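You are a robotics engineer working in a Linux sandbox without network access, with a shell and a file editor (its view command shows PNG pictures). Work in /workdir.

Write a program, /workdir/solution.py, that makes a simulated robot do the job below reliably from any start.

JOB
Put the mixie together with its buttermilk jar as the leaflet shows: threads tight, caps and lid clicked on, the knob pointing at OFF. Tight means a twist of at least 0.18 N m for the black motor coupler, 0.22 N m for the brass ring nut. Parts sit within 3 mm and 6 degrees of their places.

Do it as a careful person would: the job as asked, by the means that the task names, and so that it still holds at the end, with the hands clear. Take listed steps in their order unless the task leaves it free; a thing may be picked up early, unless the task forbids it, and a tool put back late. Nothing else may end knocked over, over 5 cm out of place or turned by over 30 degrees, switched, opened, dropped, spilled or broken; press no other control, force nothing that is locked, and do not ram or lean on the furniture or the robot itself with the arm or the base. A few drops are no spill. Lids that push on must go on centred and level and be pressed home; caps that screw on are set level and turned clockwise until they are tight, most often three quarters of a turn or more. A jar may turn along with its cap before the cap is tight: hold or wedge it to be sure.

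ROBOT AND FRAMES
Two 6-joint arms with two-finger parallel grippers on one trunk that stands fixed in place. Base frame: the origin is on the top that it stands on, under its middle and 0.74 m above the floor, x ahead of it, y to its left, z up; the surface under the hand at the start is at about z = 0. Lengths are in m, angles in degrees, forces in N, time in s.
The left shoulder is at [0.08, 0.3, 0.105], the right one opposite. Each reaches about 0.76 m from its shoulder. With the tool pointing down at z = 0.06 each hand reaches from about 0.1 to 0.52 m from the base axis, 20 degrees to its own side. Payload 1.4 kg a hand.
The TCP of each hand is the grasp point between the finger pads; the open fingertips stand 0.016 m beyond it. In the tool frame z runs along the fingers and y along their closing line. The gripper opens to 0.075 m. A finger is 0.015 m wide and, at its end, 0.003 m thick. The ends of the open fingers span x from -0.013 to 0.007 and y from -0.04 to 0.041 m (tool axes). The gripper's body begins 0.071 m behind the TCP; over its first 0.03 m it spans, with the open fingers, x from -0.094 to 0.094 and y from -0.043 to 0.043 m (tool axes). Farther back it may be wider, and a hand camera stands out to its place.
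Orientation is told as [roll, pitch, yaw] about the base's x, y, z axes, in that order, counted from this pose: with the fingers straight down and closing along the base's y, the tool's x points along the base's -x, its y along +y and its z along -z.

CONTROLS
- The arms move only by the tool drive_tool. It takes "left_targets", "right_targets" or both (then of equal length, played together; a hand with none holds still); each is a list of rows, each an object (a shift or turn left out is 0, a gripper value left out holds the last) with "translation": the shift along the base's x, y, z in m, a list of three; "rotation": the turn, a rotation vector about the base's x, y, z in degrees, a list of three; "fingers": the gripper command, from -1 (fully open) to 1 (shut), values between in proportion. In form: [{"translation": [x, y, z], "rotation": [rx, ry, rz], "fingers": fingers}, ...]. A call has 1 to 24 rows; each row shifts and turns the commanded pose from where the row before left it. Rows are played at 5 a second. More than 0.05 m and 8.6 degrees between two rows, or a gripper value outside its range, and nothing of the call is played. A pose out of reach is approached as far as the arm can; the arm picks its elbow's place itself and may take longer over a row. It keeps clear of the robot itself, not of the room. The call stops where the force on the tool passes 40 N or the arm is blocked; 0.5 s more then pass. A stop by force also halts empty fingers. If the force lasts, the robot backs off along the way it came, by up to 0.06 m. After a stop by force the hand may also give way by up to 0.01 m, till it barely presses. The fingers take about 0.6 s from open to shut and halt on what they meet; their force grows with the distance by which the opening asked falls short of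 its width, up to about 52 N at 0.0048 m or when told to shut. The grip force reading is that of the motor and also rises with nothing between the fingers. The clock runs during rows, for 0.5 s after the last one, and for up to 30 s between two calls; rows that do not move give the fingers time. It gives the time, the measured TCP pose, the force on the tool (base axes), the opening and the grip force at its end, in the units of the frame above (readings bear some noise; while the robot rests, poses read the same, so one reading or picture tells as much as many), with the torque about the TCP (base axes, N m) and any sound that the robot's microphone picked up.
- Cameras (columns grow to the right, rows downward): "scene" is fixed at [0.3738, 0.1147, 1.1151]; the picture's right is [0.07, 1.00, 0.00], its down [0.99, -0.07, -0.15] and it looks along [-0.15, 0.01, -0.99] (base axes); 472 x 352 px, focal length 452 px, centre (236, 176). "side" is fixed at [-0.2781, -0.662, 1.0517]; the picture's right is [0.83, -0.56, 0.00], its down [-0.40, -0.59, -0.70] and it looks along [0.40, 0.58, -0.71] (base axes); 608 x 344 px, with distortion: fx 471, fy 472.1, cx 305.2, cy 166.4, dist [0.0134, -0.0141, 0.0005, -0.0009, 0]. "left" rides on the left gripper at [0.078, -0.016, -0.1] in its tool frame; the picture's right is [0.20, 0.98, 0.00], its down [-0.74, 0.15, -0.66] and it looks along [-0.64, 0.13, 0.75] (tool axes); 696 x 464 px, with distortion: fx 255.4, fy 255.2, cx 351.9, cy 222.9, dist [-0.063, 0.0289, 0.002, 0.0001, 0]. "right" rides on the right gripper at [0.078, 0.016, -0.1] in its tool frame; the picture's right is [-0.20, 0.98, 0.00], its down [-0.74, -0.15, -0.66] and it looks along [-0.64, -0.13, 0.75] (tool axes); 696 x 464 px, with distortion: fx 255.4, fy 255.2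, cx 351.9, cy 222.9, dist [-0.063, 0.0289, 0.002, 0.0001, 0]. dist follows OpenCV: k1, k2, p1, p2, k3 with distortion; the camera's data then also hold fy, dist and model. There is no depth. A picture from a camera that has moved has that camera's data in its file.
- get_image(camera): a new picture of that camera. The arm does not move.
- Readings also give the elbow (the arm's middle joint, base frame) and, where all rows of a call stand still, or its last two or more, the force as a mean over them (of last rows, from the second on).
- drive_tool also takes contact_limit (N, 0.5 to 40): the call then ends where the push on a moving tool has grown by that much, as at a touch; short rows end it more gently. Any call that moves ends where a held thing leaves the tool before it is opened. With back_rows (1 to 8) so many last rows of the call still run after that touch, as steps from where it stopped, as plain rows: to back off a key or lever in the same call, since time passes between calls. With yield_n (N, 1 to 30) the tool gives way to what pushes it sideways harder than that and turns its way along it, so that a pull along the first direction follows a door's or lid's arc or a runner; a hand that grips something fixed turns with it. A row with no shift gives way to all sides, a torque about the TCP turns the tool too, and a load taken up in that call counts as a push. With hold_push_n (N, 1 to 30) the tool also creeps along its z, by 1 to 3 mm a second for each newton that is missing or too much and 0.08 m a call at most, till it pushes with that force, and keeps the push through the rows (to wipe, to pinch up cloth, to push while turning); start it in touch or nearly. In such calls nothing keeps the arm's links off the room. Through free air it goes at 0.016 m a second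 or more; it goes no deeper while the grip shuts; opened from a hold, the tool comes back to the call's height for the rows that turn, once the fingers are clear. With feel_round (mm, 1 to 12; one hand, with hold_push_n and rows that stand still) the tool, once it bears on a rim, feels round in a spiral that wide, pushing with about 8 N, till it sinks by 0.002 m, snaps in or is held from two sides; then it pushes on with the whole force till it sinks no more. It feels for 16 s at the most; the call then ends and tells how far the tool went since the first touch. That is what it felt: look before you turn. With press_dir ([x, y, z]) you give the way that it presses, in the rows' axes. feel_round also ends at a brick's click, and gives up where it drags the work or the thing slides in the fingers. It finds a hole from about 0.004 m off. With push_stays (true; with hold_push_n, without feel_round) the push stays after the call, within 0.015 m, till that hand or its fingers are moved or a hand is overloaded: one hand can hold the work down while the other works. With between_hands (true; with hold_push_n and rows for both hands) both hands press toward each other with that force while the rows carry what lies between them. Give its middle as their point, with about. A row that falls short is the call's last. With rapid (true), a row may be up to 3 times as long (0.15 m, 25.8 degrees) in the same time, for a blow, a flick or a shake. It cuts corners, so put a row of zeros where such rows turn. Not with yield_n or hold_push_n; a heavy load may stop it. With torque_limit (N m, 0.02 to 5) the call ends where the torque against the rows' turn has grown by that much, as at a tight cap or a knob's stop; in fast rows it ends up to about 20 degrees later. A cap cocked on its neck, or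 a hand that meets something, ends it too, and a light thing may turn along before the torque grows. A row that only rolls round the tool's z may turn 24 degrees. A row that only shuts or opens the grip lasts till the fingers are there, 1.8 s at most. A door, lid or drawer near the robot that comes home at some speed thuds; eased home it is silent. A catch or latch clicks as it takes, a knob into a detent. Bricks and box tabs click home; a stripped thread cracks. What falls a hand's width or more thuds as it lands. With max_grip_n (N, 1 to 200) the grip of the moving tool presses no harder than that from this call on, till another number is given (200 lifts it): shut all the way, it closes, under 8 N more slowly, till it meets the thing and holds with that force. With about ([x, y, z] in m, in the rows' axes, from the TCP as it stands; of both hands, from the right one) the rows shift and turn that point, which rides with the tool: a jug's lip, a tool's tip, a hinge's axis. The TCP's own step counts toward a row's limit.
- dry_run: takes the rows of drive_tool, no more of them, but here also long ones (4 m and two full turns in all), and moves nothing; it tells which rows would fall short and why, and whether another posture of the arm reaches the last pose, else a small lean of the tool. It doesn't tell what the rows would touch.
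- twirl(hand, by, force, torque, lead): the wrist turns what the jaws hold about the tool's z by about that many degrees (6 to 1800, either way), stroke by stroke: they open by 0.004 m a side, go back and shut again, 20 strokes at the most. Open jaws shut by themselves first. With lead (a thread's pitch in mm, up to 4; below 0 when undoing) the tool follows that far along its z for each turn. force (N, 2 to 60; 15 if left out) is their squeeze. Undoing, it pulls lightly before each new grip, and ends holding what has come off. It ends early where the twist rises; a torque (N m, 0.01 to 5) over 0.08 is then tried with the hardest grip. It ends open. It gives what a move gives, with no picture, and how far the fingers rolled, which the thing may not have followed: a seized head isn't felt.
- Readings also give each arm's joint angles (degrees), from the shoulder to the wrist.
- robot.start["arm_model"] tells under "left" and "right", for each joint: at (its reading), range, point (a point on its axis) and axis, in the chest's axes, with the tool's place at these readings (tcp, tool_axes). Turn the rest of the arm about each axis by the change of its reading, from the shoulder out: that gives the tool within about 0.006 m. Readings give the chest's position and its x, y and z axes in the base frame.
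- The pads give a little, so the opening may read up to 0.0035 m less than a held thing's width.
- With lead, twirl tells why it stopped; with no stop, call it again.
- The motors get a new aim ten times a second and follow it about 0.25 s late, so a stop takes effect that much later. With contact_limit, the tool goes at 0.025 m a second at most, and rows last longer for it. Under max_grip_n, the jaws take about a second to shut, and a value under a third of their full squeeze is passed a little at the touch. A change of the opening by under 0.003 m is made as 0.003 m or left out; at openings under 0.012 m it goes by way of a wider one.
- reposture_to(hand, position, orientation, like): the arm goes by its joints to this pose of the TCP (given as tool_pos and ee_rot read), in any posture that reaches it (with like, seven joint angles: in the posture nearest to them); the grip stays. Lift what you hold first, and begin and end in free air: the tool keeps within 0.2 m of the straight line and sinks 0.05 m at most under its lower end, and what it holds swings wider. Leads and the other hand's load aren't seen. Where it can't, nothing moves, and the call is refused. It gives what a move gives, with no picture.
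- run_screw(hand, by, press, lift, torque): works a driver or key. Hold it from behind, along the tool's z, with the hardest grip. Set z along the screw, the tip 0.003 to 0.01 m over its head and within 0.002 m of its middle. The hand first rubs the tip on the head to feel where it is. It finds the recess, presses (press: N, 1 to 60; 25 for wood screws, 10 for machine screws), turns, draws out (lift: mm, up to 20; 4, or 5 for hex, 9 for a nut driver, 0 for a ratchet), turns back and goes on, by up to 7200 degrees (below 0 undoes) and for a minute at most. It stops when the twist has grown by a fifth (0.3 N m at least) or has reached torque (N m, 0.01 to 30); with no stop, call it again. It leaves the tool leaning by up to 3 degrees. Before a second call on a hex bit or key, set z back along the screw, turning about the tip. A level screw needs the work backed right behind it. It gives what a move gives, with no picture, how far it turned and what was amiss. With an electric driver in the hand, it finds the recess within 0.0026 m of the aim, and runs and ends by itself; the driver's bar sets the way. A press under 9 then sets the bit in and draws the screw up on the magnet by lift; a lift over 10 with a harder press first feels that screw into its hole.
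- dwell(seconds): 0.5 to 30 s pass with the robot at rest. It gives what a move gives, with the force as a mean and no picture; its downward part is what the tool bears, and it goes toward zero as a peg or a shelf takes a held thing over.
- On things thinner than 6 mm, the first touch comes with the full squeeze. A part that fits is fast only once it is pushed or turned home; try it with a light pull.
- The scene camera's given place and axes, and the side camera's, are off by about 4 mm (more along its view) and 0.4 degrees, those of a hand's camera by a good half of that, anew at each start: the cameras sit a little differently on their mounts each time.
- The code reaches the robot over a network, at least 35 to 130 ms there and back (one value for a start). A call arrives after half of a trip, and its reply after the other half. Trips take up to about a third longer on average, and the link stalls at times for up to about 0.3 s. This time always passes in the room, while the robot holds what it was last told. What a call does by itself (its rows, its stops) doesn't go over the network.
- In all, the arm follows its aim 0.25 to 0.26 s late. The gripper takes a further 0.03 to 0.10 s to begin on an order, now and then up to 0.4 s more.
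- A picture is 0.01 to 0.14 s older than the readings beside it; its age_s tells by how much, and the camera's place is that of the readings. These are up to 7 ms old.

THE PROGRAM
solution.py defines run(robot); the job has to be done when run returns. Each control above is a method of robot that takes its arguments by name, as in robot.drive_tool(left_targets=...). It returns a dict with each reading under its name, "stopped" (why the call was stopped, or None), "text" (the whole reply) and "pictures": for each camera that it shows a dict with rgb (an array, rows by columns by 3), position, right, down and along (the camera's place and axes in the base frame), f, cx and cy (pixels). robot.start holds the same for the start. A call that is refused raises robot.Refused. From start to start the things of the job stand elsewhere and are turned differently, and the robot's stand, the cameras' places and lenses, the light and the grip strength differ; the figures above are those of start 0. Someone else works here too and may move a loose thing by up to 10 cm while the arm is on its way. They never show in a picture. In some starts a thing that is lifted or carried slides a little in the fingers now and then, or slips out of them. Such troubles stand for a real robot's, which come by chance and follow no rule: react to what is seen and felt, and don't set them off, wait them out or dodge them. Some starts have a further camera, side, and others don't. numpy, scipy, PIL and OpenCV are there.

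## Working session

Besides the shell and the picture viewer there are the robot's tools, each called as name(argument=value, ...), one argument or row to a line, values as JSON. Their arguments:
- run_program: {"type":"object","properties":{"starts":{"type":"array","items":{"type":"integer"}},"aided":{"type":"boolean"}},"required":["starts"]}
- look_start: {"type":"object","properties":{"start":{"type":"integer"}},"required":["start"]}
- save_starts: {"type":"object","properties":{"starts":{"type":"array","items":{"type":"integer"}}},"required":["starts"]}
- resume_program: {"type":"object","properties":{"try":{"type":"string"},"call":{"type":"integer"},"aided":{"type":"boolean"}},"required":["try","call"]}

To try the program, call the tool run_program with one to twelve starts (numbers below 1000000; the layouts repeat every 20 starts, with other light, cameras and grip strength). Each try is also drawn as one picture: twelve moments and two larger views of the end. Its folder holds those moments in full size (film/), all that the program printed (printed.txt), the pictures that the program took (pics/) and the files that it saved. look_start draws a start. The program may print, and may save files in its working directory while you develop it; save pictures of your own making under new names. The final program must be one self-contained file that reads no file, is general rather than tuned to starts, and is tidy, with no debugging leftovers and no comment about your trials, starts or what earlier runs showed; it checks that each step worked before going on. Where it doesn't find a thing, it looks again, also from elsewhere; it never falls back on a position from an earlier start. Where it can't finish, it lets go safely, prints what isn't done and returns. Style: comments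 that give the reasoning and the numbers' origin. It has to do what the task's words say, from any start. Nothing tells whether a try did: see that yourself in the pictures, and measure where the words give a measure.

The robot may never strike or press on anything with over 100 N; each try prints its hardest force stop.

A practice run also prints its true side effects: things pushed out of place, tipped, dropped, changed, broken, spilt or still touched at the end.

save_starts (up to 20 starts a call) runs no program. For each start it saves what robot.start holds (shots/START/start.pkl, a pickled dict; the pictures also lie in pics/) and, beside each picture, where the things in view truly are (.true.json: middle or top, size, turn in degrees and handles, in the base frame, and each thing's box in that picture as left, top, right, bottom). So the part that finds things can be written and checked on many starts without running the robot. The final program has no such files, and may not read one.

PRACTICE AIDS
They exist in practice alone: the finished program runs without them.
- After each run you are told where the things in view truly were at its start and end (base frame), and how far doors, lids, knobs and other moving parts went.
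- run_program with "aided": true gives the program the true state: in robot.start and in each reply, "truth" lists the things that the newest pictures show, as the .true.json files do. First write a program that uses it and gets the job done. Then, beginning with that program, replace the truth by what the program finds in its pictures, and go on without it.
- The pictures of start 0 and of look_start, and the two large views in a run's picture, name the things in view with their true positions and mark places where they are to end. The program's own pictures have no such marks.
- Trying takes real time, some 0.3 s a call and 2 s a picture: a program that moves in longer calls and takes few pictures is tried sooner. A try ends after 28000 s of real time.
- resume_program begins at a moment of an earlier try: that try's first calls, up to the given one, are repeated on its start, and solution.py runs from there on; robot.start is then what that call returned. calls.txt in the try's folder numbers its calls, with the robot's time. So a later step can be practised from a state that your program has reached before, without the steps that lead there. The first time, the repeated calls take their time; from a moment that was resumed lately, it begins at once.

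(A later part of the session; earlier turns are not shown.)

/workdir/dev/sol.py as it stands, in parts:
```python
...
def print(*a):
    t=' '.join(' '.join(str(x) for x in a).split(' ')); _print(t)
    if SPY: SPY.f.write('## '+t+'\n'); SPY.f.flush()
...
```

```bash
cd /workdir && cat > dev/endchk.py <<'EOF'
import numpy as np
# motor(x,y,turn), lid, stopper, cap, nut, knob(x,y,turn), jar turn, foot turn, coupler turn, nut turn
R={269:((.277,.110,-92),(.306,.109),(.307,.109),(.307,.109),(.195,.113,-92),-92,148,-45,-96),
270:((.292,.101,-84),(.322,.102),(.322,.104),(.322,.103),(.210,.092,-84),-85,156,-56,-96),
271:((.284,.110,-96),(.312,.107),(.313,.107),(.313,.107),(.202,.119,-96),-97,144,-49,-96),
272:((.216,.118,-81),(.244,.123),(.246,.123),(.245,.122),(.134,.105,-81),-82,159,-52,-103),
273:((.327,.094,-87),(.357,.094),(.357,.095),(.357,.095),(.244,.090,-87),-90,152,-62,-84),
274:((.316,.101,-89),(.345,.100),(.345,.101),(.345,.101),(.233,.100,-89),-89,151,-59,-84),
275:((.296,.122,-86),(.327,.123),(.327,.124),(.327,.123),(.214,.115,-86),-85,154,-36,-76),
276:((.313,.103,-83),(.342,.106),(.342,.107),(.342,.106),(.230,.093,-83),-82,157,-54,-76),
277:((.305,.104,-92),(.335,.104),(.336,.104),(.336,.104),(.222,.107,-93),-93,148,None,None),
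278:((.292,.092,-88),(.320,.093),(.321,.093),(.321,.093),(.209,.089,-87),-89,152,-43,-144),
305:((.270,.007,-95),(.298,.004),(.299,.004),(.299,.004),(.187,.013,-95),-95,145,-46,-75),
308:((.287,.000,-89),(.315,.001),(.316,.001),(.316,.001),(.204,-.002,-89),-89,-89,-48,-128)}
for s,(m,lid,cap,nut,k,jar,foot,c,n) in R.items():
    a=np.radians(m[2]+90); d=np.array([np.cos(a),np.sin(a)]); ax=np.array(m[:2])+.030*d
    f=lambda p:round(1e3*np.linalg.norm(np.array(p[:2])-ax),1)
    print(s,'lid',f(lid),'cap',f(cap),'nut',f(nut),'knob',round(1e3*np.linalg.norm(np.array(k[:2])-(ax-.1125*d)),1),'| knob deg',k[2]-m[2],'jar deg',jar-m[2],'foot deg',(foot-m[2]+60)%120-60,'| coupler',None if c is None else c-m[2],'nut',None if n is None else (n-foot+180)%360-180)
EOF
python3 dev/endchk.py; sed -n 1,520p solution.py
```

```text
269 lid 1.0 cap 0.1 nut 0.1 knob 0.5 | knob deg 0 jar deg 0 foot deg 0 | coupler 47 nut 116
270 lid 2.1 cap 0.2 nut 1.1 knob 0.4 | knob deg 0 jar deg -1 foot deg 0 | coupler 28 nut 108
271 lid 1.8 cap 0.8 nut 0.8 knob 0.4 | knob deg 0 jar deg -1 foot deg 0 | coupler 47 nut 120
272 lid 1.7 cap 0.5 nut 0.9 knob 0.5 | knob deg 0 jar deg -1 foot deg 0 | coupler 29 nut 98
273 lid 1.6 cap 0.6 nut 0.6 knob 0.7 | knob deg 0 jar deg -3 foot deg -1 | coupler 25 nut 124
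274 lid 1.8 cap 1.1 nut 1.1 knob 0.7 | knob deg 0 jar deg 0 foot deg 0 | coupler 30 nut 125
275 lid 1.5 cap 1.1 nut 1.5 knob 1.3 | knob deg 0 jar deg 1 foot deg 0 | coupler 50 nut 130
276 lid 1.0 cap 0.8 nut 1.0 knob 1.1 | knob deg 0 jar deg 1 foot deg 0 | coupler 29 nut 127
277 lid 1.0 cap 1.5 nut 1.5 knob 0.6 | knob deg -1 jar deg -1 foot deg 0 | coupler None nut None
278 lid 2.0 cap 1.0 nut 1.0 knob 0.6 | knob deg 1 jar deg -1 foot deg 0 | coupler 45 nut 64
305 lid 1.9 cap 1.0 nut 1.0 knob 1.4 | knob deg 0 jar deg 0 foot deg 0 | coupler 49 nut 140
308 lid 2.1 cap 1.1 nut 1.1 knob 0.8 | knob deg 0 jar deg 0 foot deg 0 | coupler 41 nut -39
"""Puts the mixie together with its buttermilk jar, in the order of the leaflet.

The arms are soft and their readings are some millimetres and degrees off, while the parts have about
a millimetre of play. So all aiming goes by the two hand cameras: the known outlines of the parts and
fingers are fitted to every picture, which tells where the parts are and calibrates the arms at once.
For each part one hand fetches it, holds it over its guide and feels it down, while the other watches
from the side. Threads are turned till the wrist feels the twist, push fits are pressed till they click,
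and each part is looked at in its place before the next is fetched. A step that fails is tried again
from wherever the part then is.
"""
import copy
import itertools
from contextlib import suppress

import cv2
import numpy as np
from scipy.linalg import block_diag
from scipy.spatial import ConvexHull
from scipy.spatial.transform import Rotation

MM = 1e-3
X, Y, Z = np.eye(3)


# ---------------------------------------------------------------- geometry

def unit(v):
    return v / np.maximum(np.linalg.norm(v, axis=-1, keepdims=True), 1e-12)


def rot(vec):
    """Matrix of a rotation vector in radians."""
    return Rotation.from_rotvec(vec).as_matrix()


def rotvec(R):
    return Rotation.from_matrix(R).as_rotvec()


def turn(axis, degrees):
    return rot(np.asarray(axis, float) * np.radians(degrees))


def wrap(degrees):
    return (degrees + 180.0) % 360.0 - 180.0


def heading(v):
    return float(np.degrees(np.arctan2(v[1], v[0])))


def apart(a, b):
    """Level distance."""
    return float(np.hypot(*(a - b)[:2]))


def ladder(start, end, step=8 * MM):
    """Even steps from `start`, which is left out, to `end`."""
    return np.linspace(start, end, int(abs(end - start) / step) + 2)[1:]


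def angle_between(a, b):
    return float(np.degrees(np.arccos(np.clip(unit(a) @ unit(b), -1, 1))))


def swing(a, b):
    """The smallest rotation that takes direction a to direction b."""
    return rot(unit(np.cross(a, b)) * np.radians(angle_between(a, b)))


def skew(v):
    return np.array([[0, -v[2], v[1]], [v[2], 0, -v[0]], [-v[1], v[0], 0]])


class Pose:
    def __init__(self, R=None, p=None):
        self.R = np.eye(3) if R is None else np.array(R, float)
        self.p = np.zeros(3) if p is None else np.array(p, float)

    def __matmul__(self, other):
        return Pose(self.R @ other.R, self.R @ other.p + self.p)

    def __call__(self, points):
        return np.asarray(points) @ self.R.T + self.p

    def inv(self):
        return Pose(self.R.T, -self.R.T @ self.p)

    def nudged(self, d):
        """Shifted by d[:3] and turned about its own origin by d[3:], both in the parent's axes."""
        return Pose(rot(d[3:]) @ self.R, self.p + d[:3])

    def shifted(self, d):
        return Pose(self.R, self.p + d)

    def turned(self, R, about):
        return Pose(R @ self.R, about + R @ (self.p - about))

    def minus(self, other):
        return np.r_[self.p - other.p, rotvec(self.R @ other.R.T)]


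class Convex:
    """A convex solid; it only serves to tell what it hides."""

    def __init__(self, corners):
        self.corners = np.array(corners, float)
        self.planes = np.unique(ConvexHull(self.corners).equations.round(7), axis=0)

    def hides(self, eye, points, grow=0.0):
        a = self.planes[:, :3] @ eye + self.planes[:, 3] - grow
        b = (points - eye) @ self.planes[:, :3].T
        t = -a / np.where(np.abs(b) < 1e-12, 1e-12, b)
        enter = np.where(b < 0, t, 0).max(1)
        leave = np.where(b >= 0, t, 1).min(1)
        return np.maximum(enter, 0) < np.minimum(leave, 0.995)


class Lathe:
    """A solid of revolution.

    The profile lists (radius, height, look) in mm, counter-clockwise round the material. `look`
    says how the circle at that corner shows in a picture: '-' not usable, 'o' only where it is an
    outline, 'f' only where it is one on the far side, 'c' also as a crease or colour border. An added
    's' makes the outline of the face that follows usable too.
    """

    def __init__(self, profile):
        self.rz = np.array([c[:2] for c in profile], float) * MM
        self.look = [c[2] for c in profile]

    def edges(self, eye, spacing):
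        """Points and tangents of the edges that face the eye, and the profile corner of each."""
        rz = self.rz
        step = np.roll(rz, -1, 0) - rz
        normal = unit(np.c_[step[:, 1], -step[:, 0]])
        rho, az = np.hypot(eye[0], eye[1]), np.arctan2(eye[1], eye[0])
        out = []
        for i, ((r, z), look) in enumerate(zip(rz, self.look)):
            if look[0] != '-':
                n = int(np.clip(2 * np.pi * r / spacing, 10, 110))
                a = az + (np.arange(n) + 0.5) * 2 * np.pi / n
                before, after = (normal[k, 0] * (rho * np.cos(a - az) - r) + normal[k, 1] * (eye[2] - z) > 0
                                 for k in (i - 1, i))
                far = np.cos(a - az) < r / rho + 0.3
                a = a[{'c': before | after, 'o': before ^ after, 'f': (before ^ after) & far}[look[0]]]
                c, s = np.cos(a), np.sin(a)
                out.append(np.c_[r * c, r * s, z + 0 * c, -s, c, 0 * c, i + 0 * c])
            if 's' in look and abs(normal[i, 0]) * rho > 1e-6:
                cos = (r - normal[i, 1] / normal[i, 0] * (eye[2] - z)) / rho
                n = int(np.clip(np.linalg.norm(step[i]) / spacing, 1, 25))
                f = (np.arange(n) + 0.5) / n
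                q = rz[i] + f[:, None] * step[i]
                for a in (az + np.arccos(cos), az - np.arccos(cos)) if abs(cos) < 1 else ():
                    c, s = np.cos(a), np.sin(a)
                    along = unit(np.array([step[i, 0] * c, step[i, 0] * s, step[i, 1]]))
                    out.append(np.c_[q[:, 0] * c, q[:, 0] * s, q[:, 1], np.tile(along, (n, 1)), i + f])
        out = np.vstack(out) if out else np.zeros((0, 7))
        return out[:, :3], out[:, 3:6], out[:, 6]

    def hides(self, eye, points, grow=0.0):
        """Whether the sight line to each point crosses one of the cone faces."""
        hidden = np.zeros(len(points), bool)
        middle = Z * (self.rz[:, 1].min() + self.rz[:, 1].max()) / 2
        d = unit(eye - points)
        near = np.linalg.norm(np.cross(d, eye - middle), axis=1) < np.hypot(*(self.rz - [0, middle[2]]).T).max()
        points, d = points[near], d[near]
        length = np.linalg.norm(eye - points, axis=1, keepdims=True)
        r0, z0 = self.rz.T
        dr, dz = (np.roll(self.rz, -1, 0) - self.rz).T
        dz = np.where(np.abs(dz) < 2e-5, 2e-5, dz)
        # Along the line the face's radius is u + v t; it is met where that equals the line's radius.
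        u = r0 + dr / dz * (points[:, 2:] - z0)
        v = dr / dz * d[:, 2:]
        a = (d[:, :2] ** 2).sum(1, keepdims=True) - v * v
        b = (d[:, :2] * points[:, :2]).sum(1, keepdims=True) - u * v
        c = (points[:, :2] ** 2).sum(1, keepdims=True) - u * u
        a = np.where(np.abs(a) < 1e-12, 1e-12, a)
        disc = b * b - a * c
        root = np.sqrt(np.maximum(disc, 0))
        for t in ((-b + root) / a, (-b - root) / a):
            f = (points[:, 2:] + t * d[:, 2:] - z0) / dz
            hidden[near] |= ((disc > 0) & (t > 0.7 * MM) & (t < length) & (f >= 0) & (f <= 1)).any(1)
        return hidden


class Lines:
    """Straight edges, as pairs of end points in mm."""

    def __init__(self, pairs):
        self.pairs = np.array(pairs, float) * MM

    def edges(self, eye, spacing):
        out = []
        for i, (a, b) in enumerate(self.pairs):
            n = int(np.clip(np.linalg.norm(b - a) / spacing, 2, 40))
            f = (np.arange(n) + 0.5) / n
            out.append(np.c_[a + f[:, None] * (b - a), np.tile(unit(b - a), (n, 1)), i + f])
        out = np.vstack(out)
        return out[:, :3], out[:, 3:6], out[:, 6]


# Brightness and two colour differences: in these a change of colour counts for more than a shadow.
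OPPONENT = np.array([[1 / 3, 1 / 3, 1 / 3], [1, -1, 0], [0.5, 0.5, -1]], np.float32).T


class Picture:
    """One camera picture with its lens model; points are given in the camera's frame."""

    def __init__(self, data, camera=None, fingers=()):
        self.camera, self.fingers, self.maps = camera, list(fingers), None
        self.rgb = np.asarray(data['rgb'])
        self.focal = np.array([data['f'], data.get('fy', data['f'])], float)
        self.centre = np.array([data['cx'], data['cy']], float) - 0.5
        self.dist = np.array(data.get('dist', np.zeros(5)), float)
        u, _, vt = np.linalg.svd(np.array([data['right'], data['down'], data['along']], float).T)
        self.given = Pose(u @ vt, data['position'])
        self.size = np.array(self.rgb.shape[1::-1])
        self.smooth = cv2.GaussianBlur(self.rgb.astype(np.float32), (0, 0), 0.6)

    def project(self, q):
        depth = np.maximum(q[..., 2], 1e-3)
        x, y = np.clip(q[..., 0] / depth, -3, 3), np.clip(q[..., 1] / depth, -3, 3)
        k1, k2, p1, p2, k3 = self.dist
        r2 = x * x + y * y
        g = 1 + np.minimum(r2, 3) * (k1 + np.minimum(r2, 3) * (k2 + np.minimum(r2, 3) * k3))
        return np.stack([x * g + 2 * p1 * x * y + p2 * (r2 + 2 * x * x),
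                         y * g + p1 * (r2 + 2 * y * y) + 2 * p2 * x * y], -1) * self.focal + self.centre

    def inside(self, q, margin):
        uv = self.project(q)
        return (q[..., 2] > 0.02) & ((uv > margin) & (uv < self.size - 1 - margin)).all(-1)

    def sample(self, uv):
        uv = uv.astype(np.float32)
        return cv2.remap(self.smooth, uv[..., 0], uv[..., 1], cv2.INTER_LINEAR, borderMode=cv2.BORDER_REPLICATE)

    def edge_strength(self, uv, normal):
        """How clearly (0 to 1) an edge with this normal lies at these pixels, blurred to widen the catch."""
        if self.maps is None:
            colour = self.smooth @ OPPONENT
            gx, gy = (cv2.Sobel(colour, -1, *d, scale=1 / 8) / (colour[..., :1] + 20) for d in ((1, 0), (0, 1)))
            xx, xy, yy = (np.einsum('ijk,ijk->ij', a, b) for a, b in ((gx, gx), (gx, gy), (gy, gy)))
            maps = []
            for a in np.arange(8, dtype=np.float32) * np.float32(np.pi / 4):
                g = np.maximum(0.25 * (xx + yy) + 0.75 * ((xx - yy) * np.cos(a) + 2 * xy * np.sin(a)), 0)
                maps.append(cv2.GaussianBlur(g / (g + 0.08 ** 2), (0, 0), 1.0))
            self.maps = np.array(maps)
        pixel = np.clip(np.rint(uv).astype(int), 0, self.size - 1)
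        way = np.rint(np.arctan2(normal[..., 1], normal[..., 0]) / np.pi * 8).astype(int) % 8
        return self.maps[way, pixel[..., 1], pixel[..., 0]]


# ---------------------------------------------------------------- the parts
# All sizes are in mm, measured from hand-camera pictures. A part's frame lies on its axis, at its
# lowest point; with all frames turned alike the mixie looks as in the leaflet.

def ring_of(radius, height, count=12, phase=0.0):
    a = np.radians(phase + np.arange(count) * 360.0 / count)
    return np.c_[radius * np.cos(a), radius * np.sin(a), np.full(count, height)]


def box(x, y, z):
    return Convex(np.array([[a, b, c] for a in x for b in y for c in z]) * MM)


def thrice(pairs):
    return np.vstack([np.array(pairs, float) @ turn(Z, a).T for a in (0, 120, 240)])


def rod(radius, a, b):
    a, b = np.array(a, float), np.array(b, float)
    length = np.linalg.norm(b - a)
    shape = Lathe([(0, 0, '-'), (radius, 0, '-s'), (radius, length, '-'), (0, length, '-')])
    return shape, Pose(swing(Z, b - a), a * MM)


def rounded_square(half, corner, height):
    return np.vstack([ring_of(corner, height, 16) + [x, y, 0]
                      for x in (half - corner, corner - half) for y in (half - corner, corner - half)])


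KNOB_X = -113.0
PANEL_Z = 42.0
SHAPES = {
    'motor': [
        Lathe([(0, 90, '-'), (55.8, 90, '-'), (55.8, 100, 'cs'), (55.8, 112, 'o'), (54, 113.9, 'o'),
               (47.9, 113.9, 'o'), (46.8, 112, 'o'), (46.8, 100, 'c'), (4, 100, '-'), (4, 108, '-'),
               (3, 108, '-'), (3, 117, '-'), (0, 117, '-')]),
        Lines(thrice([[(48, s * 6.5, 113.9), (53.5, s * 7.4, 113.9)] for s in (1, -1)])),
        Lines([[(-138, s * 41.5, 40.5), (-84, s * 41.5, 40.5)] for s in (1, -1)]),
        box((-141.5, -79), (-39.5, 39.5), (8, 40.5)),
        Convex(np.vstack([rounded_square(82, 50, 6), rounded_square(82, 50, 26),
                          rounded_square(71, 46, 88), rounded_square(63, 42, 99.3)]) * MM),
        (Lathe([(0, 0, '-'), (2.8, 0, '-s'), (2.8, 9, 'o'), (1.8, 10, 'o'), (0, 10, '-')]),
         Pose(None, np.array([KNOB_X, 0, PANEL_Z]) * MM))],
    'shield': [Lathe([(4, 0, '-'), (18.8, 0.3, 'os'), (18.8, 7.3, 'o'), (18, 8, 'o'), (4, 8, 'c')])],
    'coupler': [Lathe([(3.1, 0, '-'), (15.8, 0, 'os'), (15.9, 19, 'c'), (11.3, 19, '-'), (10.3, 17.9, 'c'),
                       (10.3, 10.5, '-'), (3.1, 10.5, '-')])],
    'spindle': [Lathe([(0, 0, '-'), (9.7, 0.4, 'os'), (9.7, 9.3, '-'), (16.1, 9.3, 'os'), (16.1, 15, 'o'),
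                       (4, 15, '-s'), (4, 68, '-'), (3, 68, '-s'), (3, 75, 'o'), (2, 76, 'o'), (0, 76, '-')])],
    'foot': [
        Lathe([(42, 0, '-'), (45.5, 0, 'os'), (45.5, 38, '-'), (49.9, 38, 'os'), (49.9, 47, 'c'),
               (45.9, 47, 'c'), (45.9, 43, '-'), (13, 43, '-'), (14.2, 54, '-s'), (14.2, 63.7, 'o'),
               (12, 65, '-'), (9.1, 65, 'c'), (4.2, 65, 'c'), (4.2, 40, '-'), (42, 40, '-')]),
        Lines(thrice([[(54.8, s * 5, 11), end] for s in (1, -1)
                      for end in ((46.5, s * 5, 11), (54.8, s * 5, 1.5), (54.8, 0, 11))]))],
    'seal': [Lathe([(14.4, 0, '-'), (25.8, 0, 'os'), (26.1, 4.3, 'o'), (25.4, 5, 'o'), (14.4, 5, 'c')])],
    'jar': [
        Lathe([(14.8, 2.5, 'o'), (46, 0, '-'), (50.1, 2, 'os'), (58, 64.5, '-'), (60, 66, 'f'), (59, 67.7, 'f'),
               (56.5, 67.6, 'c'), (45, 4.3, '-'), (15.2, 4.3, 'o')]),
        rod(6.6, (0, -59, 48.7), (0, -78, 48.7)), rod(6.6, (0, -93.3, 12), (0, -93.3, 36))],
    'nut': [Lathe([(14.3, 0.5, 'o'), (21.9, 0.4, 'os'), (22, 10, 'o'), (21.3, 11, 'o'), (14.3, 11, 'c')])],
    'spacer': [Lathe([(4.3, 0, '-'), (9.9, 0.2, 'os'), (10, 7, 'c'), (9, 8, 'o'), (4.3, 8, 'o')])],
    'whipper': [Lathe([(4.1, 0, '-'), (27, 2.2, 'o'), (27.1, 2.7, 'o'), (8.8, 3.1, '-s'), (8.8, 11.2, 'o'),
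                       (8.3, 12, 'o'), (4.1, 12, 'c')])],
    'cap': [Lathe([(0, 0, '-'), (10.9, 1, 'os'), (11.2, 9.5, 'os'), (9.4, 15.2, 'c'), (0, 17, '-')])],
    'lid': [Lathe([(50, 0, '-'), (55, 0, '-'), (55, 6.2, '-'), (62, 6.2, 'os'), (62.1, 10.1, 'o'),
                   (18, 15, '-s'), (18, 25, 'o'), (16.3, 27, 'o'), (11.2, 27, 'c'), (10, 12, '-')])],
    'stopper': [Lathe([(0, 0, '-'), (9.5, 0.5, 'os'), (9.5, 7.5, '-'), (15.7, 7.5, 'os'), (15.8, 17.8, 'os'),
                       (13, 21, 'c'), (0, 21, '-')])],
    'knob': [Lathe([(0, 0, '-'), (18.2, 0.3, 'os'), (18.1, 15.3, 'os'), (15.9, 17.9, 'o'), (0, 18, '-')]),
             Lines([[(1.5, s * 3.5, 18.1), (12, s * 0.8, 18.1)] for s in (1, -1)])],
}


def size_of(name):
    """Radius and height in m."""
    return SHAPES[name][0].rz.max(0)


# Upright cylinders (x, y, top, radius) that cover each part.
POSTS = {name: [(0, 0, *size_of(name)[::-1] / MM)] for name in SHAPES}
POSTS.update(
    motor=[(0, 0, 40, 82), (0, 0, 65, 78), (0, 0, 100, 74), (0, 0, 117, 56), (KNOB_X, 0, 35, 48)]
    + [(x, y, 100, 49) for x in (-28, 28) for y in (-28, 28)],
    jar=[(0, 0, 68, 60), (0, -72, 56, 12), (0, -92, 56, 12)], foot=[(0, 0, 47, 52), (0, 0, 65, 15)],
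    spindle=[(0, 0, 15, 16), (0, 0, 76, 5)], lid=[(0, 0, 13, 62), (0, 0, 27, 17)])

# A finger in its own frame: tool axes, with the pad at y = 0 and the back toward +y. It is a beak:
# nearly straight on the camera's side, with a wing that sweeps out toward -x.
FINGER_EDGES = np.array([[(-7.5, -0.4, 11.4), (-42.1, 1.7, -26.1)], [(-3, 0, 15), (5, 0, 14.9)],
                         [(6.5, 3.8, 9.1), (6.5, 7.5, -11.9)], [(6.7, 10.1, -18.5), (6.6, 22.9, -48.7)]])
FINGER_SECTIONS = [(15, -4.5, 6, 2.7), (-15, -32, 7, 8.2), (-48, -65, 8, 22.6), (-72, -94, 8, 23)]  # z, x, x, y
TIP = np.array([0.7, 0, 15.0]) * MM  # the middle between the fingertips, in the tool frame
HEEL = np.array([4.0, 0, 15.8]) * MM  # their corner that touches first when the tool leans outward


def finger_shapes(side):
    slices = [np.array([(x, side * y, z) for x in (back, front) for y in (0, thick)]) * MM
              for z, back, front, thick in FINGER_SECTIONS]
    return [Lines(FINGER_EDGES * [1, side, 1])] + [Convex(np.vstack(s)) for s in zip(slices, slices[1:])]


HAND = [box((-94, 6), (-44, 44), (-92, -62)), box((-76, -12), (-32, 32), (-200, -90))]


# ---------------------------------------------------------------- what is where
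# One Kalman filter holds the arms' errors, the camera mounts and the poses of all parts. Every
# picture corrects it by the edges of the known shapes, so the arms are calibrated as they work.

def spread(shift_mm, turn_degrees):
    """Six standard deviations; each argument is one number or three."""
    return np.r_[np.broadcast_to(shift_mm, 3) * MM, np.radians(np.broadcast_to(turn_degrees, 3))]


def lever(axes, origin, point):
    """How `point` moves and turns when a frame at `origin` is nudged along and about `axes`."""
    return np.block([[axes, -skew(point - origin) @ axes], [np.zeros((3, 3)), axes]])


class Body:
    """A frame with shapes that rides on its parent, or on the table if it has none."""

    def __init__(self, belief, name, shapes, parent, local, sd):
        self.belief, self.name, self.parent, self.local = belief, name, parent, local
        self.shapes = [s if isinstance(s, tuple) else (s, Pose()) for s in shapes]
        self.index = belief.add(self, sd)

    def base(self):
        return self.parent.pose() if self.parent else Pose()

    def pose(self):
        return self.base() @ self.local

    def jacobian(self, point):
        J = self.parent.jacobian(point) if self.parent else np.zeros((6, len(self.belief.P)))
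        J[:, self.index] = lever(self.base().R, self.pose().p, point)
        return J

    def correct(self, d):
        self.local = self.local.nudged(d)

    def attach(self, parent):
        """Change the parent; the pose and all that is known about it stay."""
        pose = self.pose()
        before = self.jacobian(pose.p)
        self.parent = parent
        self.local = self.base().inv() @ pose
        after = self.jacobian(pose.p)
        own = after[:, self.index].copy()
        after[:, self.index] = 0
        F = np.eye(len(self.belief.P))
        F[self.index] = np.linalg.solve(own, before - after)
        self.belief.P = F @ self.belief.P @ F.T

    def loosen(self, sd):
        """The body may have moved by this much (parent's axes)."""
        self.belief.P[self.index, self.index] += np.diag(sd ** 2)

    def reset(self, parent, local, sd):
        self.parent, self.local = parent, local
        self.belief.P[self.index] = 0
        self.belief.P[:, self.index] = 0
        self.loosen(sd)

    def expect(self, local, sd):
        """Take in that the body rests at this local pose, to within sd."""
        H = np.eye(len(self.belief.P))[self.index]
        self.belief.update(H, local.minus(self.local), np.diag(sd ** 2))

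    def hides(self, eye, points, grow):
        hidden = np.zeros(len(points), bool)
        pose = self.pose()
        for shape, offset in self.shapes:
            if not isinstance(shape, Lines):
                back = (pose @ offset).inv()
                hidden |= shape.hides(back(eye), back(points), grow)
        return hidden


class Outline:
    """The visible edge points of one body in one picture."""

    def __init__(self, body, picture, points, tangents):
        camera = picture.camera.pose()
        self.body, self.picture, self.points = body, picture, points
        q = camera.inv()(points)
        self.uv = picture.project(q)
        per_metre = np.stack([(picture.project(q + 1e-5 * axis) - self.uv) / 1e-5 for axis in camera.R], -1)
        along = unit(np.einsum('nij,nj->ni', per_metre, tangents))
        self.normal = np.c_[-along[:, 1], along[:, 0]]
        middle = points.mean(0)
        # Pixel motion for a nudge of the body against the camera, and that nudge for each state.
        self.flow = np.concatenate([per_metre, np.cross((points - middle)[:, None], per_metre)], -1)
        self.G = body.jacobian(middle) - picture.camera.jacobian(middle)
        # Blur and small errors of the shapes shift a whole outline, most of all in depth.
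        sight = middle - camera.p
        pixel = np.linalg.norm(sight) / picture.focal[0]
        size = np.sqrt(((points - middle) ** 2).sum(1).mean())
        self.floor = np.diag(np.r_[[0.15 * pixel] * 3, [0.3 * pixel / size] * 3] ** 2)
        self.floor[:3, :3] += np.outer(sight, sight) * (0.25 * pixel / size) ** 2

    def measure(self, reach):
        """Distance in pixels from each point to the nearest clear edge, and that edge's weight."""
        s = np.arange(-reach - 1, reach + 1.01, 0.5)
        across = self.uv[:, None] + s[:, None] * self.normal[:, None]
        along = (self.normal[:, ::-1] * [1, -1])[:, None]
        colour = sum(self.picture.sample(across + k * along) for k in (-1, 0, 1)) / 3
        slope = np.linalg.norm((colour[:, 2:] - colour[:, :-2]) @ OPPONENT, axis=-1)
        contrast = (slope / (colour[:, 1:-1].mean(-1) + 20))[:, 1:-1]
        peak = (slope[:, 1:-1] >= slope[:, 2:]) & (slope[:, 1:-1] > slope[:, :-2])
        strength = peak * contrast ** 2 / (contrast ** 2 + 0.06 ** 2)
        k = (strength * np.exp(-0.5 * (s[2:-2] / (0.6 * reach)) ** 2)).argmax(1)
        i = np.arange(len(k))
        a, b, c = slope[i, k], slope[i, k + 1], slope[i, k + 2]
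        weight = strength[i, k]
        return np.where(weight > 0, s[k + 2] + 0.25 * (a - c) / np.minimum(a - 2 * b + c, -1e-6), 0), weight

    def agreement(self):
        distance, weight = self.measure(2)
        return float(np.mean(weight * (np.abs(distance) < 1)))

    def score(self, nudges):
        """Mean edge strength under the outline for each of many nudges."""
        pick = slice(None, None, 1 + len(self.uv) // 90)
        uv = self.uv[pick] + np.einsum('nij,kj->kni', self.flow[pick], nudges)
        return self.picture.edge_strength(uv, self.normal[pick]).mean(1)


class Belief:
    def __init__(self):
        self.P = np.zeros((0, 0))
        self.frames = []
        self.random = np.random.default_rng(0)

    def add(self, frame, sd):
        n = len(self.P)
        self.P = block_diag(self.P, np.diag(np.asarray(sd) ** 2))
        self.frames.append(frame)
        return slice(n, len(self.P))

    def correct(self, d):
        for frame in self.frames:
            frame.correct(d[frame.index])

    def snapshot(self):
        return self.P.copy(), [dict(vars(frame)) for frame in self.frames]

    def restore(self, snapshot):
        self.P = snapshot[0].copy()
        for frame, values in zip(self.frames, snapshot[1]):
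            vars(frame).update(values)

    def update(self, H, residual, noise):
        K = np.linalg.solve(H @ self.P @ H.T + noise, H @ self.P).T
        self.correct(K @ residual)
        self.shrink(K, H)

    def shrink(self, K, H):
        P = self.P - K @ (H @ self.P)
        self.P = (P + P.T) / 2

    def outlines(self, picture, bodies, solids, margin=5):
        camera = picture.camera.pose()
        rows = [np.zeros((0, 7))]
        for k, body in enumerate(bodies):
            pose = body.pose()
            for shape, offset in body.shapes:
                frame = pose @ offset
```

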